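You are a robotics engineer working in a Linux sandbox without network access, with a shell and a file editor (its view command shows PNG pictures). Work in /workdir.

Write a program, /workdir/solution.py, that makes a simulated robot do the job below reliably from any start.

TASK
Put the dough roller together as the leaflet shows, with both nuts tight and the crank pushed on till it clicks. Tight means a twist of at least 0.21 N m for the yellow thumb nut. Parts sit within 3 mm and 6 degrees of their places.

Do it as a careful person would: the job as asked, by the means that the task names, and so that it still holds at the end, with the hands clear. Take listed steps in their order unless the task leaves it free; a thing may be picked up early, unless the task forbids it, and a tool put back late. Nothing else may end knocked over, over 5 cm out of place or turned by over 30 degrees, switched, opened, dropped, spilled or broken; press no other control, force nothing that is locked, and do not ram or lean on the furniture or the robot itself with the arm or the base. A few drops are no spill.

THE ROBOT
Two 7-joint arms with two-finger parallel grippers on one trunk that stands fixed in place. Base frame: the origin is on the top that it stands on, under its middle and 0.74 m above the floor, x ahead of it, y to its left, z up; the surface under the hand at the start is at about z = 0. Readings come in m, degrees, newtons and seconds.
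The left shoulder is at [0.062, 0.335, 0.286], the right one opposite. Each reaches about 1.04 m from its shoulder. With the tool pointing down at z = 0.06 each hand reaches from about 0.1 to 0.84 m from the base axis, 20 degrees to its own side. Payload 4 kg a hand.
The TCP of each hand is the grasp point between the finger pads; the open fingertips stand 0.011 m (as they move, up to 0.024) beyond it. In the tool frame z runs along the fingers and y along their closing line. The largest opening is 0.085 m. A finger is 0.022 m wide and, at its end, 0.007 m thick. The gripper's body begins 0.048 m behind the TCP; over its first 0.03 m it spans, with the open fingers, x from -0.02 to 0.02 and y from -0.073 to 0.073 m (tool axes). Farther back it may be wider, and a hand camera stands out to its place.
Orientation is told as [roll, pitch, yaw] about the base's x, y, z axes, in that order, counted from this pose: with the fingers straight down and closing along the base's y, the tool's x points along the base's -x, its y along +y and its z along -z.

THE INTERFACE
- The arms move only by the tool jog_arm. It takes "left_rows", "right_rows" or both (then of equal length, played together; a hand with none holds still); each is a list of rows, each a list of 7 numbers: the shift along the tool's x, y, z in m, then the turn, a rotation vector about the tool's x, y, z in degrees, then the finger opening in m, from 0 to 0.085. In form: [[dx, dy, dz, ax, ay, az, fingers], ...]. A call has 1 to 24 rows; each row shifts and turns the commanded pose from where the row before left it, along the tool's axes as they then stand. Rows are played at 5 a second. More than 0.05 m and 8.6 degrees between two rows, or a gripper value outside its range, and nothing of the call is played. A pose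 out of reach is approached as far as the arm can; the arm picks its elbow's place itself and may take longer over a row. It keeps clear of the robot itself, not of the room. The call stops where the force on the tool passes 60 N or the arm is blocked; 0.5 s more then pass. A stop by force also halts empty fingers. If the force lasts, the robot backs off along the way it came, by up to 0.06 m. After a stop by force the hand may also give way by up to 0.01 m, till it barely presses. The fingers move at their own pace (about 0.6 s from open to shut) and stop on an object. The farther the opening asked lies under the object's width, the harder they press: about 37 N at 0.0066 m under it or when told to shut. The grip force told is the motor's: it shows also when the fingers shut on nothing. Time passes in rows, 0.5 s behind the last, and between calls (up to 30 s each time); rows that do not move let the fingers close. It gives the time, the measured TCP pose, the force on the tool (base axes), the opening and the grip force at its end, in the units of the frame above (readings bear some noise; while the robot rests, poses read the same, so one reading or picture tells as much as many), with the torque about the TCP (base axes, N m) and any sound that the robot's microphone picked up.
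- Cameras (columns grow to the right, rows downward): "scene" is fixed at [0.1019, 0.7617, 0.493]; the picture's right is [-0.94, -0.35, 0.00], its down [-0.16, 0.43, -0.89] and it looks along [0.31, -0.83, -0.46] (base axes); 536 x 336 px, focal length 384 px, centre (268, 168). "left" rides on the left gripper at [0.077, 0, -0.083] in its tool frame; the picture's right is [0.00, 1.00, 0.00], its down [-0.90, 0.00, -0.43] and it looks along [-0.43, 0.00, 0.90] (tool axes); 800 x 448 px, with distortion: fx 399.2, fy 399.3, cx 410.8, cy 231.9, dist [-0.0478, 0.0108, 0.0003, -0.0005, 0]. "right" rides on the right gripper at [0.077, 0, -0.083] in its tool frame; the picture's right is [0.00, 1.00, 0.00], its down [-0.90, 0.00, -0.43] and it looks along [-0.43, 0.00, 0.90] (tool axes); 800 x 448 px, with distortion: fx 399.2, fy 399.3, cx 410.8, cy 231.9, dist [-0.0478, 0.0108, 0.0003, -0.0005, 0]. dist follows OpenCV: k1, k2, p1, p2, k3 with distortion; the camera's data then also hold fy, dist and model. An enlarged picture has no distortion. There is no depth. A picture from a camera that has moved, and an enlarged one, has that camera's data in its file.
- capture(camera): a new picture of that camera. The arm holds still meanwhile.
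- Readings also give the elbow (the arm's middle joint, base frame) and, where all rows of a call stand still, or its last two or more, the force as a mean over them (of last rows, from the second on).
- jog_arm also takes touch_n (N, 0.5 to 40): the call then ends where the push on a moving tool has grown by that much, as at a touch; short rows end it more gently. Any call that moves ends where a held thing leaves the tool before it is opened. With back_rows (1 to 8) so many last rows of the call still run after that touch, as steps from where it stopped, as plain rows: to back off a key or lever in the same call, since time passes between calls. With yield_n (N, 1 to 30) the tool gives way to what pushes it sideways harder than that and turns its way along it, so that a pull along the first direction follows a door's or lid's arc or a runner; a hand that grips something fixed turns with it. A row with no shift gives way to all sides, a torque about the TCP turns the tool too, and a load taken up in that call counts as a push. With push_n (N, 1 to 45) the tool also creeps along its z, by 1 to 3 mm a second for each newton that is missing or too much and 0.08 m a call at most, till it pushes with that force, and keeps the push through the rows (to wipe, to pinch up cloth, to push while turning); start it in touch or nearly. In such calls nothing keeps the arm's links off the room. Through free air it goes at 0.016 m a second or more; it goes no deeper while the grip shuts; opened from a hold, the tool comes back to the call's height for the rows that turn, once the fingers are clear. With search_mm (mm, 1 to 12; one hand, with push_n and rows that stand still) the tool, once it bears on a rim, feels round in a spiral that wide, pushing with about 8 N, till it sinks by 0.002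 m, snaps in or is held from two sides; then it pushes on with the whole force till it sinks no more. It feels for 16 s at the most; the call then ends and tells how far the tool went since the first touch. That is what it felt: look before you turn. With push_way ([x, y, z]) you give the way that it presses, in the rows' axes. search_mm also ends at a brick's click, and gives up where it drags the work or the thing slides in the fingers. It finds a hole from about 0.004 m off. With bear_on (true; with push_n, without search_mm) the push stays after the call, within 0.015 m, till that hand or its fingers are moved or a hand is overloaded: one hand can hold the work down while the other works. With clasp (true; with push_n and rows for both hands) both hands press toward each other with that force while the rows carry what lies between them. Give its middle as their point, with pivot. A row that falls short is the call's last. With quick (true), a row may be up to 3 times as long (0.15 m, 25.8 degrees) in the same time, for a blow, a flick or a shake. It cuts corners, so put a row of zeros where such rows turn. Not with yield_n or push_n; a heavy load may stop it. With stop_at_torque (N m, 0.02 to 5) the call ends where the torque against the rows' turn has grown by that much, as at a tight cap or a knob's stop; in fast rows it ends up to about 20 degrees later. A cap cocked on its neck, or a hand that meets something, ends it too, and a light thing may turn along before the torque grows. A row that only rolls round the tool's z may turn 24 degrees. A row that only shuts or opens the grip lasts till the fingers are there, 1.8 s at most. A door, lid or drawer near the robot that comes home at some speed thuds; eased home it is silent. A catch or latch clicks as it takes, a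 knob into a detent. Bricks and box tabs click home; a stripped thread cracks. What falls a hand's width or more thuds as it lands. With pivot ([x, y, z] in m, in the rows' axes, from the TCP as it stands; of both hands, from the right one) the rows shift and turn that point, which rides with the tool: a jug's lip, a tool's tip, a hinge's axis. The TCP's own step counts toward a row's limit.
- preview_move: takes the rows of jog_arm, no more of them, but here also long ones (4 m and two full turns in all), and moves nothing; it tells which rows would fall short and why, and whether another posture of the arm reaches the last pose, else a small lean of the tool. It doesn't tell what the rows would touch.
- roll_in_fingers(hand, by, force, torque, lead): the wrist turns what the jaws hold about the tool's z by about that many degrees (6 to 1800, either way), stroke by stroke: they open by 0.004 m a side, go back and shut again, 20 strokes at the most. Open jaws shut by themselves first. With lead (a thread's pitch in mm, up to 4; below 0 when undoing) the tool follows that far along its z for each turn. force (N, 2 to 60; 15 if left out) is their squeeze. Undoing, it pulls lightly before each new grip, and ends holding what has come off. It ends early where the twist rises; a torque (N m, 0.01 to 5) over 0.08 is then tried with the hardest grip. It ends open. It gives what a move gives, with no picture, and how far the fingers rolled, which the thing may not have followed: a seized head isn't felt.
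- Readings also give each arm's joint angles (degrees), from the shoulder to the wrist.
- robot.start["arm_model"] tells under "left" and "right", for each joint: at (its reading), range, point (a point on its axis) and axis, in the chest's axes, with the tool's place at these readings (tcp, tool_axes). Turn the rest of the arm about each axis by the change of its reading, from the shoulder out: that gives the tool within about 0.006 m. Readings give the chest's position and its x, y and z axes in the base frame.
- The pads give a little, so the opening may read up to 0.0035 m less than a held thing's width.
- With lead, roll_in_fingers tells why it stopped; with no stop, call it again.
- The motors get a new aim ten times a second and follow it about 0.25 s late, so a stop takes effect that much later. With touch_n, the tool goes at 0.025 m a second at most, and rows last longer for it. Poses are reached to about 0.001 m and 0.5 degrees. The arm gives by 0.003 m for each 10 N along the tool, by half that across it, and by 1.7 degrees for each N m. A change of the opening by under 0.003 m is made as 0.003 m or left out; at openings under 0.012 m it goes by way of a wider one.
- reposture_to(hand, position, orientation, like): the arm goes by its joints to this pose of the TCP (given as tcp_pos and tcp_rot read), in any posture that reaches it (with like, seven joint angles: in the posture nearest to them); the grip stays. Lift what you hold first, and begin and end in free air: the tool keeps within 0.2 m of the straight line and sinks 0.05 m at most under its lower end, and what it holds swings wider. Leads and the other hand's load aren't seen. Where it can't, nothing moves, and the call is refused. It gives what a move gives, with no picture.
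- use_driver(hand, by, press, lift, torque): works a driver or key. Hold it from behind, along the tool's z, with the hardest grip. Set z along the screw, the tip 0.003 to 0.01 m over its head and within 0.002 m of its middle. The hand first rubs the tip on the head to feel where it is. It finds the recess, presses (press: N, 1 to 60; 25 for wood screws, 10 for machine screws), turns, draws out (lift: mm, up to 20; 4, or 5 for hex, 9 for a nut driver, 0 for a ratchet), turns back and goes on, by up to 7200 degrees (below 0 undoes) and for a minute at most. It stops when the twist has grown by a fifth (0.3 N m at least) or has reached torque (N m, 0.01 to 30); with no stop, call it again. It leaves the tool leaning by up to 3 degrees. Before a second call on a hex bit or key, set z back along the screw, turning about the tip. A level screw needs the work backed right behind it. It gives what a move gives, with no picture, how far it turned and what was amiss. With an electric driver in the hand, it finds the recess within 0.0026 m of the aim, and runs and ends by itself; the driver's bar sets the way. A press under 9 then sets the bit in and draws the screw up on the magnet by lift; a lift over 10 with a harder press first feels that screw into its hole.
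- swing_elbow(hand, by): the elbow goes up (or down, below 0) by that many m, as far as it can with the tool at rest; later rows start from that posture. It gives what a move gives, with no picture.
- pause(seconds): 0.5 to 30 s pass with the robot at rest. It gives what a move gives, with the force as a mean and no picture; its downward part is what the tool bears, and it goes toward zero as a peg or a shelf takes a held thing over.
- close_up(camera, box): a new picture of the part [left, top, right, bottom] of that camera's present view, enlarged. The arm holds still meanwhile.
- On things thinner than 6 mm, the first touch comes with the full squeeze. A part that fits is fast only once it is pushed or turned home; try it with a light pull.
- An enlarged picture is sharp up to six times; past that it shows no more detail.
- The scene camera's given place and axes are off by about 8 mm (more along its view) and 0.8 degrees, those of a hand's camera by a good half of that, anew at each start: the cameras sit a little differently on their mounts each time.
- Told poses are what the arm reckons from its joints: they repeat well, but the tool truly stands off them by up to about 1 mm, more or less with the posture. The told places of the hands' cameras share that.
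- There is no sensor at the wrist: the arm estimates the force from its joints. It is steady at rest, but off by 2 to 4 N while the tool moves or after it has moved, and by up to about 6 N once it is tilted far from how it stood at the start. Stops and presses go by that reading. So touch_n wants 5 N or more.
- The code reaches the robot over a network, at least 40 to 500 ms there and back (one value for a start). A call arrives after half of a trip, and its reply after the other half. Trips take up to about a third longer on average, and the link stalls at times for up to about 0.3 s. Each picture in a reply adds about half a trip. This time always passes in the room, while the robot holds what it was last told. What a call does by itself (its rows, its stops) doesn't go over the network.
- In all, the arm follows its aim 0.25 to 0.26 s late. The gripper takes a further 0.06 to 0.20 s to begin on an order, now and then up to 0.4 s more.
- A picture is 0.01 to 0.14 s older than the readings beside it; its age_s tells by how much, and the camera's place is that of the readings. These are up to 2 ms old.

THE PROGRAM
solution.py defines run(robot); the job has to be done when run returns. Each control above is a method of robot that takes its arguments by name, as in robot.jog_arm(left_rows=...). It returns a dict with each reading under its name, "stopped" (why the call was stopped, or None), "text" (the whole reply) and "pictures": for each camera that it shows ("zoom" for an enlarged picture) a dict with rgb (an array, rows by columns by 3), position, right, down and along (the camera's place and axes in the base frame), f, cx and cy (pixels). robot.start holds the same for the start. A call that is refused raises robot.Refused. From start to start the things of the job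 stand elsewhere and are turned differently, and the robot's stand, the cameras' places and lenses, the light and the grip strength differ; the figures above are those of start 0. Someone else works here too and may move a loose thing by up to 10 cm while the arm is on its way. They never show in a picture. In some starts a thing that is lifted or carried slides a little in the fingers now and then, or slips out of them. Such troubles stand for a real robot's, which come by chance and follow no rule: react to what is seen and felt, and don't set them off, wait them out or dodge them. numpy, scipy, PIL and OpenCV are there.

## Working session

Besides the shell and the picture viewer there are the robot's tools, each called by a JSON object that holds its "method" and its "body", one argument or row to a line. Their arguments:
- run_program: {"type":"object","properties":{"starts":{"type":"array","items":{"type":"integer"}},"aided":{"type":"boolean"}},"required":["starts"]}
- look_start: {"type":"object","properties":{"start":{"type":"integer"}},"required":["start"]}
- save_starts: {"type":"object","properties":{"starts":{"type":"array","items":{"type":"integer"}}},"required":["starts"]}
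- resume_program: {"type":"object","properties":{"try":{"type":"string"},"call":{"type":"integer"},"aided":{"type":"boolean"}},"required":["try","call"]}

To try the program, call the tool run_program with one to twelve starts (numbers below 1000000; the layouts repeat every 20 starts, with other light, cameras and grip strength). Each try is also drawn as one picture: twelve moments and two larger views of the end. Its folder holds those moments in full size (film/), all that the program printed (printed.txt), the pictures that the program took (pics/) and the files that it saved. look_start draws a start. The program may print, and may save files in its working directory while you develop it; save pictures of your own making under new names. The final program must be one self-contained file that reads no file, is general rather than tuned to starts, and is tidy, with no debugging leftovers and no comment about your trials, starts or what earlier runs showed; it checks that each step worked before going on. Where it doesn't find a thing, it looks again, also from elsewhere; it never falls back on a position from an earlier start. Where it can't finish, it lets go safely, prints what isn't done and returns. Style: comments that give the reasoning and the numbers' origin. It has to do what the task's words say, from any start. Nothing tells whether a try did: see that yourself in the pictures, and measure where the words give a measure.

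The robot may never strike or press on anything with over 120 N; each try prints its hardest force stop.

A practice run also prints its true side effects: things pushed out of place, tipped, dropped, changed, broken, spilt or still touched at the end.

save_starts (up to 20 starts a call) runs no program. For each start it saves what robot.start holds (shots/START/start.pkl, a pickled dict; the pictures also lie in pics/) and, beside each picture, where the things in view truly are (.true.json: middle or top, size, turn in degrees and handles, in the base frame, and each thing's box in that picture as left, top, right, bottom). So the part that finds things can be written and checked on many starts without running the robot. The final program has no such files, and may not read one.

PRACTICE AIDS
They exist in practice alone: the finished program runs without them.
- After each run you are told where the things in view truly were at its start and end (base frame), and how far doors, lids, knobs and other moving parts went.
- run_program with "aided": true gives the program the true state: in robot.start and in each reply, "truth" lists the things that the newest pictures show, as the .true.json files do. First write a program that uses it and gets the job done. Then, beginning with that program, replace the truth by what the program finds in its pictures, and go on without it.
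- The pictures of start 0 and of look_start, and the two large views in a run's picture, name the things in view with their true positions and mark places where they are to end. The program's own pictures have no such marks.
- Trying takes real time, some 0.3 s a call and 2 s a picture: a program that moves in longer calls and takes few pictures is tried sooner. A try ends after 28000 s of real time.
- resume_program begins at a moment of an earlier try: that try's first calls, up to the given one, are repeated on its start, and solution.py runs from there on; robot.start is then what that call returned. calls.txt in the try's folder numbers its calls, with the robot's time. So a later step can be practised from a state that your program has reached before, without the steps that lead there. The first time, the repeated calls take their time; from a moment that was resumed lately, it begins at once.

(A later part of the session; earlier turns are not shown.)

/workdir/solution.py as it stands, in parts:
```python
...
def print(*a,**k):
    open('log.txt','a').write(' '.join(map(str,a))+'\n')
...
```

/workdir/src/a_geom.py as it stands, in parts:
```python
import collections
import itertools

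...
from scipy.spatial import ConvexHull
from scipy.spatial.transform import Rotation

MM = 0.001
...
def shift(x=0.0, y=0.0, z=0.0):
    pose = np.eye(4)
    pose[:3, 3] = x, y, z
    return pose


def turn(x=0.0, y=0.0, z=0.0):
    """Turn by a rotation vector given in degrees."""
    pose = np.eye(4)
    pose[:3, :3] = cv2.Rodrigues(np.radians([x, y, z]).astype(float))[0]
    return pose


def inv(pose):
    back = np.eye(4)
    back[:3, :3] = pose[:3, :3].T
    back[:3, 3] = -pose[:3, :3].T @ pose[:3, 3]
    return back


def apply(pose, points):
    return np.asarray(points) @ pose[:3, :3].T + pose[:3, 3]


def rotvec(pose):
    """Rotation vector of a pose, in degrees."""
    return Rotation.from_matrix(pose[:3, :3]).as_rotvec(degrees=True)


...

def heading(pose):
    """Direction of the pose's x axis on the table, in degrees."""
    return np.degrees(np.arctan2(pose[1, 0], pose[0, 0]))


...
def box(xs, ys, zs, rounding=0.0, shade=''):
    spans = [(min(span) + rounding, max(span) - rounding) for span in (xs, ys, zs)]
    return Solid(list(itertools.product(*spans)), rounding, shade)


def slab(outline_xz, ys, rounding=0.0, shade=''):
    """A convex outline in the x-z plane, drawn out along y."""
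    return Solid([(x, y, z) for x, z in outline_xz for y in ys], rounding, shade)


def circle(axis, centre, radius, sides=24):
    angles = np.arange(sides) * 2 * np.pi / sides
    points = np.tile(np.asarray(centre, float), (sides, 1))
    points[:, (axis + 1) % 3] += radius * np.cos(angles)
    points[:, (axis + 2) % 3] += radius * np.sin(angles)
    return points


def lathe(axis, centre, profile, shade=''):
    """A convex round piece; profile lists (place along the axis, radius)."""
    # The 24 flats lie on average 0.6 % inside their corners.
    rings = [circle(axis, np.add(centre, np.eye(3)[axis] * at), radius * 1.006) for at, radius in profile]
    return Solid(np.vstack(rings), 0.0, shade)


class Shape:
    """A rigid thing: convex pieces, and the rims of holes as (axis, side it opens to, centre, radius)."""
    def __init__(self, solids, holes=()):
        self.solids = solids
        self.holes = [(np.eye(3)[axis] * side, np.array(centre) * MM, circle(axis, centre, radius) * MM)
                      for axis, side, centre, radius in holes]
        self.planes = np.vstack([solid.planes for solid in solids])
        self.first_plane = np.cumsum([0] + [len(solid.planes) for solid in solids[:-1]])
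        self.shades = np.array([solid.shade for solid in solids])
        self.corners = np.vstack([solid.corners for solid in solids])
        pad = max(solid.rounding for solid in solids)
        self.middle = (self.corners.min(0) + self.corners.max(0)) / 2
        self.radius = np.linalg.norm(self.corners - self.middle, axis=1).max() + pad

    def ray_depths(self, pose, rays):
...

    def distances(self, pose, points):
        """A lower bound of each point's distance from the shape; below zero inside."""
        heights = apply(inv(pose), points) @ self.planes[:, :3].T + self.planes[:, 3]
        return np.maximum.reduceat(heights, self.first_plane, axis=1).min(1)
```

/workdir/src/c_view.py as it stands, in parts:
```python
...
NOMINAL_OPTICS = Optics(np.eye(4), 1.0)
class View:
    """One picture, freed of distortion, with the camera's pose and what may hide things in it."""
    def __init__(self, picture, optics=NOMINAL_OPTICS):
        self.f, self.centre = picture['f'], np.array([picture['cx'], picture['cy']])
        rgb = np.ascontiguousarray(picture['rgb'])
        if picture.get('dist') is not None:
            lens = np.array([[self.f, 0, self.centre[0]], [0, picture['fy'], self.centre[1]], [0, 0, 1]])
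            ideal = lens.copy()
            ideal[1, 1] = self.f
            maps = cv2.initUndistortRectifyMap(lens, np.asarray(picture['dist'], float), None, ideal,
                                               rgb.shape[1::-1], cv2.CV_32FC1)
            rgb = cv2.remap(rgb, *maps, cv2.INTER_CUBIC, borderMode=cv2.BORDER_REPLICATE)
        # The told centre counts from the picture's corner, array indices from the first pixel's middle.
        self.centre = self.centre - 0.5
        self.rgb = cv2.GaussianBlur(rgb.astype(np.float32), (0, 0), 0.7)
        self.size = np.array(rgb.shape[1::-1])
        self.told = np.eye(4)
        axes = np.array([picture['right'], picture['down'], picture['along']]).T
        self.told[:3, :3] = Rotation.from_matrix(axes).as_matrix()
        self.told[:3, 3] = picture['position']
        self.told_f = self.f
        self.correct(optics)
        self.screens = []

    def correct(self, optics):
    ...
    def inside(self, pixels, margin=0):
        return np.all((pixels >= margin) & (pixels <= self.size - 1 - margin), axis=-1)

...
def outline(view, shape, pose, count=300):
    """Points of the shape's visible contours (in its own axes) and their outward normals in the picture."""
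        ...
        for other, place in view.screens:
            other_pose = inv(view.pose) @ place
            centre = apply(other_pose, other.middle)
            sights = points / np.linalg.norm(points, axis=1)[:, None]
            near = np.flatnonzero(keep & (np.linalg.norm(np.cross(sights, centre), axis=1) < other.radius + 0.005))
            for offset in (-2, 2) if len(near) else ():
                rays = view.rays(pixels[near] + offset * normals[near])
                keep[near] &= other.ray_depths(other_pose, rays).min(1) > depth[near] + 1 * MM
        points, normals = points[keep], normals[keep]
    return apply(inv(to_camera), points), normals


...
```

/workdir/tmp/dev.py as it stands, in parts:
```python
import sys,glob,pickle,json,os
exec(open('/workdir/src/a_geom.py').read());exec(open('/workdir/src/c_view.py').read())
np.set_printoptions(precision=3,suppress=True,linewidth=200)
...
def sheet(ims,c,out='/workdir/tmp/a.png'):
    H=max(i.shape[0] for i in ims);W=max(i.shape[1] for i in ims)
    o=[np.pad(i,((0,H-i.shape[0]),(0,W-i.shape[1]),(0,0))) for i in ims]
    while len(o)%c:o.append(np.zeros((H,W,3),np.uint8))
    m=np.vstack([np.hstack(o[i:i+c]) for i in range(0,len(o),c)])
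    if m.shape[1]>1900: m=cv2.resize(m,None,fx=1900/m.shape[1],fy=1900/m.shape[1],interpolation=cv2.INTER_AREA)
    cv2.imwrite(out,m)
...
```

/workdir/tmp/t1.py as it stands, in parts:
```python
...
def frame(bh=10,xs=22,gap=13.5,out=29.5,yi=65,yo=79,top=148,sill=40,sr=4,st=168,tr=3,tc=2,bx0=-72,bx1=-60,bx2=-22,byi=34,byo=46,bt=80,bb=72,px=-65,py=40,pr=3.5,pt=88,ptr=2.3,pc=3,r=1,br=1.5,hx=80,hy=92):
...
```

```bash
cd /workdir
python3 - <<'E'
s=open('/workdir/src/a_geom.py').read()
old=s[s.index("    def distances(self, pose, points):"):]
new='''    def distance(self, pose, points):
        """Each point's distance from the boxes around the pieces; below zero inside."""
        beyond = np.abs(apply(inv(pose), points)[:, None] - self.box_middles) - self.box_halves
        return (np.linalg.norm(np.maximum(beyond, 0), axis=2) + np.minimum(beyond.max(2), 0)).min(1)


# The robot's moving parts are rows of balls, (x, y, z, radius) each: their distances are quick to find.

def beads(start, end, radius):
    count = int(np.linalg.norm(np.subtract(end, start)) / radius) + 2
    return np.column_stack([np.linspace(start, end, count), np.full(count, radius)])


def placed(pose, balls):
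    return np.column_stack([apply(pose, balls[:, :3]), balls[:, 3]])


def gap_to_bodies(balls, bodies):
    """Least distance from the balls to the (shape, pose) pairs; 0.1 m stands for anything more."""
    least = 0.1
    for shape, pose in bodies:
        near = balls[np.linalg.norm(balls[:, :3] - apply(pose, shape.middle), axis=1) - balls[:, 3]
                     < shape.radius + max(least, 0)]
        if len(near):
            least = min(least, (shape.distance(pose, near[:, :3]) - near[:, 3]).min())
    return least


def gap_to_balls(balls, others):
    return (cdist(balls[:, :3], others[:, :3]) - balls[:, 3:] - others[:, 3]).min()
'''
s=s.replace(old,new)
s=s.replace('''        pad = max(solid.rounding for solid in solids)
        self.middle = (self.corners.min(0) + self.corners.max(0)) / 2
        self.radius = np.linalg.norm(self.corners - self.middle, axis=1).max() + pad
''','''        lows = np.array([solid.corners.min(0) - solid.rounding for solid in solids])
        highs = np.array([solid.corners.max(0) + solid.rounding for solid in solids])
        self.box_middles, self.box_halves = (lows + highs) / 2, (highs - lows) / 2
        self.middle, self.half = (lows.min(0) + highs.max(0)) / 2, (highs.max(0) - lows.min(0)) / 2
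        self.radius = np.linalg.norm(self.half)
''')
s=s.replace("from scipy.spatial.transform import","from scipy.spatial.distance import cdist\nfrom scipy.spatial.transform import")
s=s.replace('''def heading(pose):''','''def raised(pose, by):
    return shift(z=by) @ pose


def tilt_of(pose, axis=2):
    """Angle (degrees) between one of the pose's axes and the vertical, either way up."""
    return np.degrees(np.arccos(min(abs(pose[2, axis]), 1.0)))


def heading(pose):''')
open('/workdir/src/a_geom.py','w').write(s)
E
cat > src/b_parts.py <<'E'


# ---------------------------------------------------------------- the kit
# Sizes are in mm, measured on enlarged pictures of the parts. The frame's origin is under the middle of its foot;
# its x points away from the feed table's brackets and its -y to the crank's side.

SLOT_X, SLOT_Y = 20.1, 75.5
SILL, POST_TOP, STUD_TOP = 47.5, 148.0, 167.5
STUDS = [(SLOT_X - 21.6, SLOT_Y), (SLOT_X + 21.6, -SLOT_Y)]
PEG_X, PEG_Y, BRACKET_TOP, PEG_TOP = -60.4, 40.2, 87.4, 93.5
WHITE_HEIGHT, RED_HEIGHT, BLUE_HEIGHT = 26.6, 42.8, 29.1
PLATE_THICK, COLLAR_FACE, SHAFT_END = 5.0, -104.5, -119.4
CRANK_ARM = 49.7


def frame_shape():
    solids = [box((-80, 80), (-92, 92), (0, 12), 1.5, 'green')]
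    for side, stud in zip((1, -1), STUDS):
        post, bracket = (side * (SLOT_Y - 7), side * (SLOT_Y + 7)), (side * (PEG_Y - 6), side * (PEG_Y + 6))
        solids += [box((SLOT_X - 29.7, SLOT_X + 29.7), post, (10, SILL), 1.2, 'green'),
                   box((SLOT_X - 29.7, SLOT_X - 13.6), post, (SILL - 2, POST_TOP), 1.2, 'green'),
                   box((SLOT_X + 13.6, SLOT_X + 29.7), post, (SILL - 2, POST_TOP), 1.2, 'green'),
                   lathe(2, (*stud, 0), [(POST_TOP, 4), (STUD_TOP - 2.6, 4), (STUD_TOP, 2.85)], 'steel'),
                   box((-70.3, -52.4), bracket, (10, BRACKET_TOP), 1.2, 'green'),
                   box((-70.3, -22.2), bracket, (BRACKET_TOP - 12, BRACKET_TOP), 1.2, 'green'),
                   lathe(2, (PEG_X, side * PEG_Y, 0), [(BRACKET_TOP, 4), (PEG_TOP - 2.1, 4), (PEG_TOP, 2.4)], 'steel')]
    return Shape(solids)


def block_shape(height, notch_below, notch_above, shade):
    """A core that slides between two posts, with a flange on either face and notches for the shafts."""
    solids = []
    for half, ys in ((18, (7.8, 11.7)), (18, (-11.7, -7.8)), (13, (-7.8, 7.8))):
        corners = [(half, 2), (half, height - 2), (half - 2, height), (half - 2, 0)]
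        corners += [(8.4, height), (3.5, height - 6.5)] if notch_above else [(0, height)]
        corners += [(8.4, 0), (3.5, 6.5)] if notch_below else [(0, 0)]
        solids += [slab([(side * x, z) for x, z in corners], ys, 0, shade) for side in (1, -1)]
        solids.append(box((-3.5, 3.5), ys, (6.5 * notch_below, height - 6.5 * notch_above), 0, shade))
    return Shape(solids)


def roller_shape(shade, long_stub):
    def turned(profile, shade='steel'):
        return lathe(1, (0, 0, 0), profile, shade)

    solids = [turned([(-62.2, 18), (-60.2, 20), (60.2, 20), (62.2, 18)], shade), turned([(62.2, 6), (89, 6)]),
              turned([(-62.2, 6), (-100 if long_stub else -89, 6)])]
    if long_stub:
        solids += [turned([(-100, 9), (COLLAR_FACE, 9)]), turned([(COLLAR_FACE, 6), (SHAFT_END + 2.8, 6), (SHAFT_END, 4)])]
    return Shape(solids)


FRAME = frame_shape()
# The plate's rim mirrors the table, so only its top face shows an outline.
PLATE_SHAPE = Shape([box((-31, 31), (-87, 87), (PLATE_THICK - 0.3, PLATE_THICK), 0, 'steel'),
                     box((-6.5, 6.5), (-28, 28), (PLATE_THICK - 1.5, 29), 1.5, 'dark')],
                    [(2, 1, (x - SLOT_X, y, PLATE_THICK), 4.9) for x, y in STUDS])
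NUT_SHAPE = Shape([lathe(2, (0, 0, 0), [(7, 14.5), (18, 14.5)], 'yellow'), lathe(2, (0, 0, 0), [(0, 9), (7, 9)], 'yellow')],
                  [(2, 1, (0, 0, 18), 4.4), (2, -1, (0, 0, 0), 4.4)])
FEED_SHAPE = Shape([box((-34, 34), (-62, 62), (0, 6), 0, 'white')]
                   + [box((-34, 28), (side * 56, side * 62), (5, 26), 0.5, 'white') for side in (1, -1)],
                   [(2, face, (-18.1, side * PEG_Y, 3 + 3 * face), 4.85) for side in (1, -1) for face in (1, -1)])
# The crank's origin is in the mouth of its hub, which opens toward +y; its arm points along -z.
CRANK_SHAPE = Shape([lathe(1, (0, 0, 0), [(0, 12), (-25, 12)], 'steel'),
                     box((-6.5, 6.5), (-25, -19.5), (-55.6, 0), 0.5, 'steel'),
                     lathe(1, (0, 0, -CRANK_ARM), [(-25, 8.9), (-31, 11.6), (-65, 11.6), (-71, 8.9)], 'dark')],
                    [(1, 1, (0, 0, 0), 8.2)])


def fingertip(opening):
    """How far the fingertips stand beyond the TCP: the fingers swing on links of 57.5 mm, 37 mm out when open."""
    return np.sqrt(0.0575 ** 2 - (opening / 2 - 0.0057) ** 2) - 0.0331


# A way to hold a part: the tool's pose in the part's axes, and the part's width between the pads.
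Grip = collections.namedtuple('Grip', 'pose width')


def pinches(point, closing, width, beyond, angles=(0,), approach=(0, 0, -1)):
    """Grips across a point, with the fingertips that far beyond it, swung by these angles about the closing line."""
    grips = []
    for angle, flip in itertools.product(angles, (0, 180)):
        pose = shift(*np.multiply(point, MM))
        pose[:3, :3] = np.column_stack([np.cross(closing, approach), closing, approach])
        grips.append(Grip(pose @ turn(y=angle) @ turn(z=flip) @ shift(z=beyond * MM - fingertip(width * MM)), width * MM))
    return grips


def lying(shape, *turns):
    """Poses of the shape on the table, turned by each of these rotation vectors."""
    poses = [turn(*vector) for vector in turns]
    return [raised(pose, -apply(pose, shape.corners)[:, 2].min()) for pose in poses]


class Kind:
    """One sort of part.

    rests: the ways it can lie on the table, from the handiest on; twins: turns that leave it looking the same;
    round_about: the axis about which any turn does so; grips: those it can be mounted with; spare_grips: those that
    serve to turn it over or move it."""

    def __init__(self, name, shape, rests, twins, grips, spare_grips=(), round_about=None):
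        self.name, self.shape, self.rests, self.round_about = name, shape, rests, round_about
        self.twins = [np.eye(4)] + list(twins)
        self.grips, self.spare_grips = list(grips), list(spare_grips)
        cells = [np.linspace(-half, half, int(half.max() / 0.01) + 2) + middle
                 for middle, half in zip(shape.box_middles, shape.box_halves)]
        spots = np.vstack([list(itertools.product(*cell.T)) for cell in cells])
        spots = spots[np.unique(np.round(spots / 0.012), axis=0, return_index=True)[1]]
        self.balls = np.column_stack([spots, np.zeros(len(spots))])


X, Y, Z = np.eye(3)
LEANS = (0, 10, -10, 20, -20, 30, -30)
ALL_ROUND = range(0, 360, 15)


def block_kind(shade, height, notch_below, notch_above):
    shape = block_shape(height, notch_below, notch_above, shade)
    rests = lying(shape, (0, 0, 0), (0, 90, 0), (90, 0, 0)) + ([] if notch_below == notch_above else lying(shape, (0, 180, 0)))
    # Held by its flanges near the top, a block gets deepest into its slot before the hand meets the frame.
    grips = pinches((0, 0, height - 8), Y, 23.4, 7, LEANS)
    middle = (0, 0, height / 2)
    spare = pinches(middle, Y, 23.4, 2, ALL_ROUND) + pinches(middle, X, 36, 1, ALL_ROUND)
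    return Kind(f'{shade} block', shape, rests, [turn(z=180)], grips, spare)


def roller_kind(name, shade, long_stub):
    shape = roller_shape(shade, long_stub)
    return Kind(name, shape, lying(shape, (0, 0, 0)), [] if long_stub else [turn(z=180)],
                pinches((0, 0, 0), X, 40, 12, LEANS), round_about=1)


WHITE = block_kind('white', WHITE_HEIGHT, False, True)
RED = block_kind('red', RED_HEIGHT, True, True)
BLUE = block_kind('blue', BLUE_HEIGHT, True, False)
STEEL = roller_kind('steel roller', 'steel', True)
WOOD = roller_kind('wooden roller', 'wood', False)
PLATE = Kind('top plate', PLATE_SHAPE, [np.eye(4)], [turn(z=180)], pinches((0, 0, 19), X, 13, 8, LEANS))
AROUND = [(np.cos(angle), np.sin(angle), 0) for angle in np.radians(range(0, 180, 30))]
NUT = Kind('thumb nut', NUT_SHAPE, lying(NUT_SHAPE, (0, 0, 0), (0, 90, 0), (0, 180, 0)),
           [turn(z=angle) for angle in range(30, 360, 30)],
           [grip for closing in AROUND for grip in pinches((0, 0, 12.5), closing, 29.5, 7)],
           [grip for closing in AROUND for grip in pinches((0, 0, 12.5), closing, 29.5, 2, ALL_ROUND)], round_about=2)
FEED = Kind('feed table', FEED_SHAPE, [np.eye(4)], [],
            [grip for side in (1, -1) for grip in pinches((-6, side * 59, 17), Y, 6, 8, LEANS)])
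CRANK = Kind('crank', CRANK_SHAPE, lying(CRANK_SHAPE, (0, -90, 0), (0, 90, 0)), [],
             pinches((0, -48, -CRANK_ARM), Z, 23.2, 8, LEANS, approach=(-1, 0, 0)))


def at(x, y, z):
    return shift(x * MM, y * MM, z * MM)


# The leaflet's steps: (part, its seat in the frame's axes, how many mm above the seat it is still clear of what
# guides it there).
Step = collections.namedtuple('Step', 'kind seat entry')
LOWER_AXIS = SILL + WHITE_HEIGHT
UPPER_AXIS = LOWER_AXIS + RED_HEIGHT


def block_steps(kind, z):
    return [Step(kind, at(SLOT_X, side * SLOT_Y, z), POST_TOP - z) for side in (1, -1)]


STEPS = [*block_steps(WHITE, SILL),
         Step(STEEL, at(SLOT_X, 0, LOWER_AXIS), STUD_TOP + 6 - LOWER_AXIS),
         *block_steps(RED, LOWER_AXIS),
         Step(WOOD, at(SLOT_X, 0, UPPER_AXIS), STUD_TOP + 6 - UPPER_AXIS),
         *block_steps(BLUE, UPPER_AXIS),
         Step(PLATE, at(SLOT_X, 0, POST_TOP), STUD_TOP - POST_TOP),
         *[Step(NUT, at(*stud, POST_TOP + PLATE_THICK), STUD_TOP - POST_TOP - PLATE_THICK) for stud in STUDS],
         Step(FEED, at(PEG_X + 18.1, 0, BRACKET_TOP), PEG_TOP - BRACKET_TOP),
         Step(CRANK, at(SLOT_X, COLLAR_FACE, LOWER_AXIS), COLLAR_FACE - SHAFT_END)]
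E
cat > src/d_arm.py <<'E'


# ---------------------------------------------------------------- the arms

class Trouble(Exception):
    """Something did not go as meant."""


WIDE = 0.085
# The tool's pose at orientation [0, 0, 0], and the hand camera's in the tool's axes.
TOOL_DOWN = np.diag([-1.0, 1.0, -1.0, 1.0])
CAMERA_LEAN = 25.5
CAMERA = shift(0.077, 0, -0.083) @ turn(y=-CAMERA_LEAN) @ turn(z=90)
PICTURE_SIZE = np.array([800, 448])


@functools.cache
def hand_balls(opening_mm):
    """The gripper and its camera in the tool's axes. The links' sizes (mm) are those of a Robotiq 2F-85."""
    inner, tip = opening_mm / 2, fingertip(opening_mm * MM) / MM
    hinge = np.array([inner + 7.5, tip - 44.5])
    knuckle, pivot = hinge + [18, -6.5], np.array([30.6, -83])
    swing = np.radians(-7.4 + 46 * (85 - opening_mm) / 85)
    crank = pivot + 31.8 * np.array([np.cos(swing), np.sin(swing)])
    links = [((inner + 3.7, tip - 3.7), (inner + 3.7, tip - 34), 3.7, (-7.5, 0, 7.5)),
             ((inner + 6.5, tip - 22), hinge + [2, 0], 6, (-5, 5)), (hinge, knuckle, 7, (-7, 7)),
             (knuckle, crank, 8, (-6, 6)), (crank, pivot, 9, (-5, 5)), (hinge, (13.2, -77), 7, (-13, 0, 13))]
    balls = [beads((x, side * start[0], start[1]), (x, side * end[0], end[1]), radius)
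             for start, end, radius, xs in links for x in xs for side in (1, -1)]
    balls += [beads((0, -22, -82), (0, 22, -82), 21), beads((0, -8, -115), (0, 8, -115), 38),
              beads((50, 0, -110), (78, 0, -95), 20), beads((60, -30, -147), (60, 30, -147), 20), [[-38, 0, -99, 23]]]
    return np.vstack(balls) * MM


def vantage(point, distance, azimuth, elevation):
    """The tool's pose at which its camera looks at the point from that far, along that bearing and so steeply down."""
    pose = turn(z=azimuth) @ turn(y=elevation + CAMERA_LEAN - 90) @ TOOL_DOWN
    return shift(*(point - apply(pose @ CAMERA, [0, 0, distance]))) @ pose


class Arm:
    """One arm with its hand and camera. It is always used with joint 3 at zero: that keeps the elbow up, over the
    table and away from the walls."""

    # Some degrees inside the joints' ranges; beyond about 130 degrees of joint 7 the arm swings its elbow out.
    LOWEST = np.array([-165, -110, -90, 12, -90, -110, -132])
    HIGHEST = np.array([165, 110, 90, 141, 90, 113, 132])

    def __init__(self, cell, name):
        self.cell, self.name, self.side = cell, name, 1 if name == 'left' else -1
        start = cell.robot.start
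        model = start['arm_model'][name]
        self.pivots = np.add(model['point'], start['chest position'])
        self.axes, self.model_joints = np.array(model['axis']), np.array(model['at'])
        self.model_tool = shift(*np.add(model['tcp'], start['chest position']))
        self.model_tool[:3, :3] = Rotation.from_matrix(np.array(model['tool_axes']).T).as_matrix()
        # With all joints at zero the arm stands straight up, which shows its lengths and each joint's sense.
        pivots, axes, tool = self.chain(np.zeros(7))
        self.senses = np.sign(axes.sum(1))
        self.shoulder = np.append(pivots[0, :2], pivots[1, 2])
        self.lengths = np.diff([*pivots[1::2, 2], tool[2, 3]])
        self.straight = tool[:3, :3]
        self.lens = start['pictures'][name]
        self.opening, self.optics = WIDE, NOMINAL_OPTICS
        # What the hand carries, and that part's pose in the tool's axes.
        self.load = self.held = None
        self.park = shift(0.30, self.side * 0.45, 0.40) @ turn(z=180) @ TOOL_DOWN

    def reading(self, what):
        return np.array(self.cell.reading[f'{self.name}_{what}'])

    @property
    def pose(self):
        pose = shift(*self.reading('tcp_pos'))
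        pose[:3, :3] = Rotation.from_euler('xyz', self.reading('tcp_rot'), degrees=True).as_matrix()
        return pose @ TOOL_DOWN

    @property
    def joints(self):
        return self.reading('joint angles')

    def chain(self, joints):
        """The joints' pivots and axes, and the tool's pose."""
        pose, pivots, axes = np.eye(4), [], []
        for pivot, axis, angle in zip(self.pivots, self.axes, joints - self.model_joints):
            pivots.append(apply(pose, pivot))
            axes.append(pose[:3, :3] @ axis)
            link = turn(*axis * angle)
            link[:3, 3] = pivot - link[:3, :3] @ pivot
            pose = pose @ link
        return np.array(pivots), np.array(axes), pose @ self.model_tool

    def solve(self, pose):
        """Joint angles for the tool's pose, or None where it is out of reach."""
        upper, fore, hand = self.lengths
        x, y, z = apply(pose, [0, 0, -hand]) - self.shoulder
        cosine = (x * x + y * y + z * z - upper ** 2 - fore ** 2) / (2 * upper * fore)
        if abs(cosine) > 1:
            return None
        bend = np.arccos(cosine)
        lift = np.arctan2(np.hypot(x, y), z) - np.arctan2(fore * np.sin(bend), upper + fore * cosine)
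        bearing = np.arctan2(y, x)
        forearm = turn(z=np.degrees(bearing)) @ turn(y=np.degrees(lift + bend))
        wrist = forearm[:3, :3].T @ pose[:3, :3] @ self.straight.T
        way = 1 if wrist[0, 2] >= 0 else -1
        angles = [bearing, lift, 0, bend, np.arctan2(way * wrist[1, 2], way * wrist[0, 2]),
                  way * np.arccos(np.clip(wrist[2, 2], -1, 1)), np.arctan2(way * wrist[2, 1], -way * wrist[2, 0])]
        joints = np.degrees(angles) * self.senses
        return joints if np.all((joints >= self.LOWEST) & (joints <= self.HIGHEST)) else None

    def balls(self, joints, opening=None, tool=None):
        """The arm in three lots: its column and upper arm, its forearm and wrist, its hand."""
        pivots, _, reckoned = self.chain(joints)
        tool = reckoned if tool is None else tool
        shoulder, elbow, wrist = self.shoulder, pivots[3], pivots[5]
        near = np.vstack([beads(shoulder * [1, 1, 0], shoulder, 0.05), beads(shoulder, elbow, 0.05), [[*shoulder, 0.07]]])
        far = np.vstack([[[*elbow, 0.07], [*wrist, 0.06]], beads(elbow, wrist, 0.045),
                         beads(wrist, apply(tool, [0, 0, -0.16]), 0.044)])
        return near, far, placed(tool, hand_balls(round((self.opening if opening is None else opening) / MM)))

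    def outline_balls(self):
        """The whole arm as it stands now."""
        return np.vstack(self.balls(self.joints, float(self.reading('grip_width')), self.pose))

    # ---- moving

    def jog(self, rows, **how):
        """Play the rows; tells whether they ran to their end."""
        for first in range(0, len(rows), 24):
            if self.cell.act('jog_arm', **{f'{self.name}_rows': rows[first:first + 24]}, **how)['stopped']:
                return False
        return True

    def rows(self, target, step):
        """Rows along the straight line to the target, each of this length and 8 degrees at the most."""
        start = self.pose
        way, twist = target[:3, 3] - start[:3, 3], rotvec(inv(start) @ target)
        count = int(max(np.linalg.norm(way) / step, np.linalg.norm(twist) / 8)) + 1
        return [[*map(float, way / count @ (start @ turn(*twist * k / count))[:3, :3]), *map(float, twist / count),
                 self.opening] for k in range(count)]

    def line(self, target, step=0.025):
        """A straight move through free air."""
        if not self.jog(self.rows(target, step)) or np.linalg.norm(self.pose[:3, 3] - target[:3, 3]) > 0.006:
            raise Trouble(f"the {self.name} hand stopped short: {self.cell.reading['stopped']}")

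    def feel(self, target, newtons=8, step=0.004):
        """A slow straight move that ends at a touch; tells whether it got there without one."""
        return self.jog(self.rows(target, step), touch_n=newtons)

    def hold_still(self, rows=1, **how):
        return self.jog([[0, 0, 0, 0, 0, 0, self.opening]] * rows, **how)

    def set_opening(self, opening):
        self.opening = float(np.clip(opening, 0, WIDE))
        self.hold_still(2)

    def swing(self, target):
        """Go by the joints, each turning evenly to its angle for the target."""
        orientation = Rotation.from_matrix((target @ TOOL_DOWN)[:3, :3]).as_euler('xyz', degrees=True)
        reply = self.cell.act('reposture_to', hand=self.name, position=target[:3, 3].tolist(),
                              orientation=orientation.tolist(), like=self.solve(target).tolist())
        if np.linalg.norm(self.pose[:3, 3] - target[:3, 3]) > 0.01:
            raise Trouble(f"the {self.name} arm stopped on its way: {reply['stopped']}")

    # ---- looking

    def look(self, points=None):
        """A picture from the hand's camera; given points, one enlarged to hold them."""
        self.cell.settle()
        if points is None:
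            picture = self.cell.robot.capture(camera=self.name)['pictures'][self.name]
        else:
            local = apply(inv(self.pose @ CAMERA @ self.optics.mount), points)
            pixels = local[:, :2] / np.maximum(local[:, 2:], 0.02) * self.lens['f'] + [self.lens['cx'], self.lens['cy']]
            low, high = np.clip([pixels.min(0), pixels.max(0)], 0, PICTURE_SIZE)
            half = PICTURE_SIZE / 2 * np.clip(((high - low) / PICTURE_SIZE).max(), 1 / 6, 1)
            middle = np.clip((low + high) / 2, half, PICTURE_SIZE - half)
            window = [int(round(edge)) for edge in (*middle - half, *middle + half)]
            picture = self.cell.robot.close_up(camera=self.name, box=window)['pictures']['zoom']
        view = View(picture, self.optics)
        view.robot = np.vstack([arm.outline_balls() for arm in self.cell.arms])
        # The camera's own housing is behind its lens.
        view.robot = view.robot[np.linalg.norm(view.robot[:, :3] - view.told[:3, 3], axis=1) > view.robot[:, 3] + 0.02]
        return view
E
sed -i 's/^import itertools/import functools\nimport itertools/' src/a_geom.py
cat > tmp/dev0.py <<'E'
E
python3 - <<'E'
import re
s=open('/workdir/tmp/dev.py').read()
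s=s.replace("exec(open('/workdir/src/a_geom.py').read());exec(open('/workdir/src/c_view.py').read())","for _f in sorted(glob.glob('/workdir/src/*.py')):exec(compile(open(_f).read(),_f,'exec'))")
open('/workdir/tmp/dev.py','w').write(s)
s=open('/workdir/src/c_view.py').read()
s=s.replace('''        self.screens = []
''','''        self.screens, self.robot = [], np.zeros((0, 4))
''')
s=s.replace('''        points, normals = points[keep], normals[keep]
    return apply(inv(to_camera)''','''        if len(view.robot):
            balls = placed(inv(view.pose), view.robot)
            length = np.linalg.norm(points, axis=1)[:, None]
            ahead = points / length @ balls[:, :3].T
            aside = (balls[:, :3] ** 2).sum(1) - ahead ** 2
            keep &= ~np.any((aside < (balls[:, 3] + 0.3 * MM) ** 2) & (ahead > 0) & (ahead < length), axis=1)
        points, normals = points[keep], normals[keep]
    return apply(inv(to_camera)''')
open('/workdir/src/c_view.py','w').write(s)
E
cat > tmp/t5.py <<'E'
from dev import *
class C:pass
for s in range(20):
    c=C();c.robot=C();c.robot.start=c.reading=pickle.load(open(f'shots/{s}/start.pkl','rb'))
    for h in('left','right'):
        a=Arm(c,h)
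        q1=a.solve(a.park);q0=a.joints
        if s==0:
            for T in (a.park,vantage(np.array([.3,0,.1]),.3,120,45)):
                q=a.solve(T);print(q,(a.chain(q)[2]-T)[:3].round(4).tolist())
        P=[a.chain(q0+(q1-q0)*t) for t in np.linspace(0,1,21)]
        tp=np.array([p[2][:3,3] for p in P]);el=np.array([p[0][3] for p in P]);w=np.array([p[0][5] for p in P])
        if abs(q0[2])>50:print(s,h,q0.round(),'tcp',tp.min(0),tp.max(0),'elbow |y|',np.abs(el[:,1]).max().round(3),np.abs(w[:,1]).max().round(3))
print(CAMERA, len(hand_balls(40)),[len(k.balls) for k in (WHITE,STEEL,PLATE,FEED,CRANK,NUT)],fingertip(.085),fingertip(0.01))
c.robot.start=c.reading=d=pickle.load(open(f'shots/0/start.pkl','rb'))
a=Arm(c,'left');v=View(d['pictures']['left']);im=v.rgb.astype(np.uint8)[:,:,::-1].copy()
for b in placed(inv(v.pose),a.outline_balls()):
    if b[2]>b[3]+.01:
        p=v.pixels(b[:3]);cv2.circle(im,(int(p[0]),int(p[1])),int(v.f*b[3]/b[2]),(0,255,0),1)
v=View(d['pictures']['scene']);im2=cv2.resize(v.rgb.astype(np.uint8)[:,:,::-1],None,fx=1.5,fy=1.5)
for h in('left','right'):
  for b in placed(inv(v.pose),Arm(c,h).outline_balls()):
    if b[2]>b[3]+.01:
        p=v.pixels(b[:3])*1.5;cv2.circle(im2,(int(p[0]),int(p[1])),int(1.5*v.f*b[3]/b[2]),(0,255,0),1)
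sheet([im,im2],2)
E
python3 tmp/t5.py
```

```text
[-26.575  -6.274   0.     95.313  -0.004  90.959  26.586] [[-0.0, -0.0001, -0.0, 0.0006], [-0.0001, 0.0, -0.0001, -0.0011], [-0.0, 0.0001, 0.0, -0.0]]
[ 56.06   47.194   0.     46.552   1.362 105.704   4.094] [[-0.0001, -0.0, -0.0001, -0.001], [-0.0001, 0.0001, -0.0001, -0.0007], [-0.0, 0.0002, 0.0, -0.0001]]
[-26.575  -6.284  -0.     95.309   0.002  90.983  26.57 ] [[-0.0, 0.0001, -0.0001, 0.0005], [0.0001, 0.0, -0.0, 0.0013], [-0.0001, 0.0, 0.0, 0.0001]]
[ 22.463  13.277  -0.    104.006 -21.104  66.847 -73.386] [[0.0001, 0.0001, 0.0, -0.0004], [0.0001, -0.0001, 0.0001, 0.0014], [-0.0001, -0.0001, 0.0, 0.0002]]
0 right [-36.  26. -69.  80.  24.  90. 149.] tcp [ 0.3   -0.449  0.355] [ 0.466 -0.279  0.4  ] elbow |y| 0.444 0.449
1 right [  48.   23.   89.  101.  -23.   80. -134.] tcp [ 0.301 -0.449  0.296] [ 0.403 -0.429  0.4  ] elbow |y| 0.338 0.496
4 left [118. -46.  78.  94.  45.  96. 141.] tcp [0.29  0.39  0.308] [0.449 0.463 0.454] elbow |y| 0.598 0.462
5 right [-32.  21. -73.  86.  20.  88. 140.] tcp [ 0.301 -0.449  0.353] [ 0.411 -0.207  0.4  ] elbow |y| 0.415 0.449
6 left [126. -46.  68.  88.  44. 107. 130.] tcp [0.287 0.333 0.367] [0.43  0.449 0.47 ] elbow |y| 0.587 0.449
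8 right [-45.  39. -88.  93.  39.  86. 135.] tcp [ 0.301 -0.449  0.28 ] [ 0.454 -0.299  0.4  ] elbow |y| 0.524 0.449
10 left [-40.  28. -71.  89.  27.  83. 147.] tcp [0.301 0.288 0.311] [0.46  0.449 0.4  ] elbow |y| 0.461 0.449
11 right [120. -40.  77.  96.  39.  94. 136.] tcp [ 0.297 -0.449  0.327] [ 0.428 -0.337  0.444] elbow |y| 0.567 0.449
12 right [122. -42.  77.  95.  40.  94. 135.] tcp [ 0.296 -0.449  0.324] [ 0.431 -0.332  0.445] elbow |y| 0.57 0.449
13 left [-35.  44. -76.  79.  43.  88. 143.] tcp [0.301 0.312 0.274] [0.539 0.449 0.4  ] elbow |y| 0.506 0.449
14 right [-46.  38. -88.  92.  38.  87. 137.] tcp [ 0.301 -0.449  0.29 ] [ 0.452 -0.301  0.4  ] elbow |y| 0.521 0.449
16 left [-30.  24. -60.  79.  21.  88. 152.] tcp [0.301 0.267 0.354] [0.472 0.449 0.4  ] elbow |y| 0.421 0.449
17 left [-37.  28. -68.  90.  26.  80. 147.] tcp [0.301 0.28  0.297] [0.465 0.449 0.4  ] elbow |y| 0.454 0.449
19 right [-37.  33. -76.  86.  32.  85. 141.] tcp [ 0.3   -0.449  0.307] [ 0.473 -0.269  0.4  ] elbow |y| 0.471 0.449
[[ 0.    -0.903 -0.431  0.077]
 [ 1.     0.     0.     0.   ]
 [ 0.    -0.431  0.903 -0.083]
 [ 0.     0.     0.     1.   ]] 219 [39, 244, 94, 76, 66, 22] 0.01108155723828666 0.02439573897255344
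```

View /workdir/tmp/a.png

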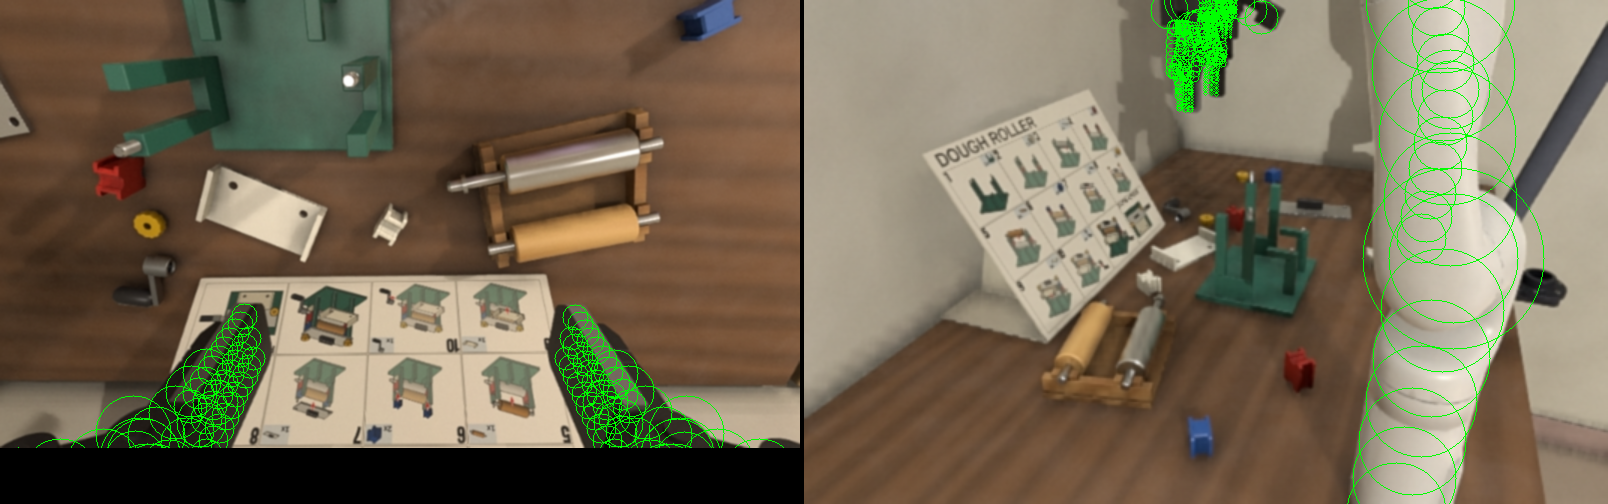

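```bash
cd /workdir && cat > src/f_cell.py <<'E'


# ---------------------------------------------------------------- the workplace

# The mast between the arms, with its foot and bracket, and the walls on the right and beyond the table (mm).
MAST = Shape([box((-58, 58), (-58, 58), (0, 80)), box((-130, 88), (-38, 38), (75, 128)),
              box((-200, 30), (-25, 25), (128, 800))])
WALLS = Shape([box((-1000, 1000), (-900, -665), (0, 1500)), box((760, 1000), (-1000, 1000), (0, 1500))])


class Part:
    def __init__(self, kind, pose):
        self.kind, self.pose = kind, pose

    @property
    def body(self):
        return self.kind.shape, self.pose

    @property
    def middle(self):
        return apply(self.pose, self.kind.shape.middle)


class Cell:
    """The robot, and what is known of the things around it."""

    def __init__(self, robot):
        self.robot, self.reading, self.still = robot, robot.start, False
        self.arms = [Arm(self, name) for name in ('left', 'right')]
        self.frame = None
        self.fixtures = [(MAST, np.eye(4)), (WALLS, np.eye(4))]
        self.loose, self.mounted = [], []

    def act(self, control, **arguments):
        try:
            self.reading = getattr(self.robot, control)(**arguments)
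        except self.robot.Refused as refusal:
            raise Trouble(f'{control} was refused: {refusal}') from refusal
        self.still = False
        return self.reading

    def settle(self):
        """The arm creeps for a second after a move, and a picture is older than its readings."""
        if not self.still:
            self.act('pause', seconds=1.2)
            self.still = True

    def other(self, arm):
        return self.arms[arm is self.arms[0]]

    def bodies(self, without=None):
        frame = [] if self.frame is None else [(FRAME, self.frame)]
        return self.fixtures + frame + [part.body for part in self.loose + self.mounted if part is not without]

    def gap(self, arm, joints, bodies, others, opening=None, tool=None):
        """How far the arm at these joints keeps from the bodies, from the other arm's balls and from itself."""
        near, far, hand = arm.balls(joints, opening, tool)
        # The links' outlines are known less well than the hand's, hence 10 mm more for them.
        links = np.vstack([near, far]) + [0, 0, 0, 0.01]
        whole = np.vstack([links, hand])
        return min(gap_to_bodies(whole, bodies), gap_to_balls(whole, others) - 0.01, gap_to_balls(hand, near) - 0.01,
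                   (far[:, 2] - far[:, 3]).min() - 0.01)

    def way_gap(self, arm, poses):
        """The least gap, load included, along the way through these poses, and the greatest that its ends allow."""
        stops = [arm.joints] + [arm.solve(pose) for pose in poses]
        if any(joints is None for joints in stops):
            return -1.0, 0.0
        bodies, others, gaps = self.bodies(), self.other(arm).outline_balls(), []
        for start, end in itertools.pairwise(stops):
            for joints in np.linspace(start, end, int(np.abs(end - start)[:6].max() / 2.5 + abs(end - start)[6] / 12) + 2):
                tool = arm.chain(joints)[2]
                gap = min(self.gap(arm, joints, bodies, others), tool[2, 3] - 0.03)
                if arm.load:
                    load = placed(tool @ arm.held, arm.load.kind.balls)
                    robot = np.vstack([others, arm.balls(joints)[0]])
                    gap = min(gap, gap_to_bodies(load, bodies), gap_to_balls(load, robot), load[:, 2].min())
                gaps.append(gap)
        return min(gaps), min(gaps[0], gaps[-1])

    def travel(self, arm, target):
        """Bring the hand through free air to the target: directly, or else over the top of things."""
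        def overhead(pose, z):
            lifted = raised(pose, max(z - pose[2, 3], 0))
            if arm.solve(lifted) is None:
                # Straight above is out of reach, so turn the hand upright at an easy distance from the shoulder.
                out = apply(pose, [0, 0, -arm.lengths[2]])[:2] - arm.shoulder[:2]
                out *= np.clip(np.linalg.norm(out), 0.3, 0.45) / np.linalg.norm(out)
                across = np.degrees(np.arctan2(pose[1, 1], pose[0, 1]))
                lifted = shift(*(arm.shoulder[:2] + out), z) @ turn(z=across - 90) @ TOOL_DOWN
            return lifted

        if arm.solve(target) is None:
            raise Trouble(f'the {arm.name} hand cannot reach there')
        start, heights = arm.pose, (0.18, 0.26, 0.33, 0.40)
        routes = [[target]] + [[overhead(start, z), overhead(target, z), target] for z in heights]
        routes += [[overhead(start, z), arm.park, overhead(target, z), target] for z in heights]
        spares = []
        for route in routes:
            least, allowed = self.way_gap(arm, route)
            # 30 mm leave room for a load that hangs askew; where the ends are tighter, the way may be as tight.
            spares.append(least - min(0.03, allowed - 0.002))
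            if spares[-1] >= 0:
                break
        if max(spares) < -0.012:
            raise Trouble(f'no clear way for the {arm.name} hand')
        for pose in routes[int(np.argmax(spares))]:
            way = inv(arm.pose) @ pose
            if np.linalg.norm(rotvec(way)) > 5 or np.linalg.norm(pose[:2, 3] - arm.pose[:2, 3]) > 0.02:
                arm.swing(pose)
            elif np.linalg.norm(way[:3, 3]) > 0.002:
                arm.line(pose)

    def take_turn(self, arm):
        """One arm works at a time; the other waits at its side."""
        other = self.other(arm)
        if np.linalg.norm(other.pose[:3, 3] - other.park[:3, 3]) > 0.02:
            self.travel(other, other.park)

    def unfold(self):
        """From any starting posture to the parking places, above the 0.27 m of the leaflet."""
        for arm in self.arms:
            arm.line(raised(arm.pose, max(0.39 - arm.pose[2, 3], 0)))
        # The hand that is farther out to its side goes first, so that it is out of the other's way.
        for arm in sorted(self.arms, key=lambda arm: -arm.side * arm.pose[1, 3]):
            arm.swing(arm.park)
E
cat > tmp/build.py <<'E'
import glob,sys
s=''.join(open(f).read() for f in sorted(glob.glob('/workdir/src/*.py')))
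for f in sys.argv[1:]: s+='\n\n'+open(f).read()
open('/workdir/solution.py','w').write(s)
E
cat > tmp/tail_survey.py <<'E'
import pickle
def log(*a): open('log.txt','a').write(' '.join(map(str,a))+'\n')
_View=View.__init__
def _init(self,picture,optics=NOMINAL_OPTICS):
    _View(self,picture,optics); self.picture=picture
View.__init__=_init
def run(robot):
    c=Cell(robot)
    F=[np.array(t['centre']) for t in robot.start['truth'] if 'frame' in t['name']][0]*[1,1,0]
    c.frame=shift(*F)
    c.unfold()
    out={}
    def snap(a,name,T,pts=None):
        try: c.travel(a,T)
        except Trouble as e: log(name,a.name,e); return
        v=a.look(pts); out[a.name,name]=(v.picture,v.robot)
    for a in c.arms:
        s=a.side
        c.take_turn(a)
        for k,(p,d,az,el) in enumerate([((.40,.25),.55,180,90),((.12,.25),.52,180,70),((.08,.5),.45,120,62),((.42,0),.5,180,82),((.08,0.03),.45,215,65)]):
            snap(a,f's{k}',vantage(np.array([p[0],s*p[1],0]),d,s*az,el))
        bearing=np.degrees(np.arctan2(*(F-a.shoulder)[1::-1]))
        corners=apply(c.frame,FRAME.corners)
        for k,(az,el) in enumerate([(90,64.5),(180,64.5),(270,64.5),(180,90),(180,45)]):
            snap(a,f'c{k}',vantage(F+[.01,0,.12],.3,bearing+az,el),corners)
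        if a.name=='left':
            L=[np.array(t['centre']) for t in robot.start['truth'] if 'leaflet' in t['name']][0]
            snap(a,'leaf',shift(L[0]-.30,L[1],.33)@turn(z=180)@turn(y=55)@TOOL_DOWN,L+np.array([[-.1,-.22,-.133],[-.1,.22,-.133],[.1,-.22,.133],[.1,.22,.133]]))
    pickle.dump(out,open('views.pkl','wb'))
E
python3 tmp/build.py tmp/tail_survey.py
```

```text
(no output)
```

{"method": "run_program", "body": {
  "starts": [22],
  "aided": true
}}

```text
start 22: the program ran to its end; ended at 160 s after 65 calls; force stops 0; side effects: none; picture: runs/009_start22/film.png
truly, at the start (base frame, m): white bearing block middle [0.197, 0.353, 0.013], turned -118.0 degrees; white bearing block middle [0.358, -0.37, 0.013], turned 36.0 degrees; red bearing block middle [0.3, 0.311, 0.021], turned -100.0 degrees; red bearing block middle [0.46, -0.419, 0.021], turned 117.0 degrees; blue bearing block middle [0.165, 0.204, 0.015], turned 148.0 degrees; blue bearing block middle [0.453, -0.063, 0.015], turned 124.0 degrees; steel roller middle [0.389, 0.281, 0.034], turned 10.0 degrees; wooden roller middle [0.465, 0.31, 0.034], turned 10.0 degrees; top plate middle [0.309, -0.188, 0.015], turned -110.0 degrees; feed table middle [0.46, 0.077, 0.013], turned 96.0 degrees; crank middle [0.518, -0.279, 0.012], turned 27.0 degrees; yellow thumb nut middle [0.192, 0.049, 0.009], turned -69.0 degrees; yellow thumb nut middle [0.077, -0.206, 0.009], turned 169.0 degrees; roller rest middle [0.426, 0.303, 0.018], turned -80.0 degrees; dough roller frame middle [0.315, 0.06, 0.084], turned -90.0 degrees; leaflet middle [0.644, 0.06, 0.133], turned -90.0 degrees
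truly, at the end (base frame, m): white bearing block middle [0.197, 0.353, 0.013], turned -118.0 degrees; white bearing block middle [0.358, -0.37, 0.013], turned 36.0 degrees; red bearing block middle [0.3, 0.311, 0.021], turned -100.0 degrees; red bearing block middle [0.46, -0.419, 0.021], turned 117.0 degrees; blue bearing block middle [0.165, 0.204, 0.015], turned 148.0 degrees; blue bearing block middle [0.453, -0.063, 0.015], turned 124.0 degrees; steel roller middle [0.389, 0.281, 0.034], turned 10.0 degrees; wooden roller middle [0.465, 0.31, 0.034], turned 10.0 degrees; top plate middle [0.309, -0.188, 0.015], turned -110.0 degrees; feed table middle [0.46, 0.077, 0.013], turned 96.0 degrees; crank middle [0.518, -0.279, 0.012], turned 27.0 degrees; yellow thumb nut middle [0.192, 0.049, 0.009], turned -69.0 degrees; yellow thumb nut middle [0.077, -0.206, 0.009], turned 169.0 degrees; dough roller frame middle [0.315, 0.06, 0.084], turned -90.0 degrees; leaflet middle [0.644, 0.06, 0.133], turned -90.0 degrees; roller rest middle [0.426, 0.303, 0.018], turned -80.0 degrees
```

```bash
cd /workdir; cat runs/009_start22/log.txt; python3 - <<'E'
import sys;sys.path.insert(0,'tmp')
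from dev import *
V=pickle.load(open('runs/009_start22/views.pkl','rb'))
sheet([cv2.putText(p['rgb'][:,:,::-1].copy(),str(k),(5,25),0,.9,(0,255,255),2) for k,(p,r) in V.items()],4)
E
```

```text
c4 right the right hand cannot reach there
```

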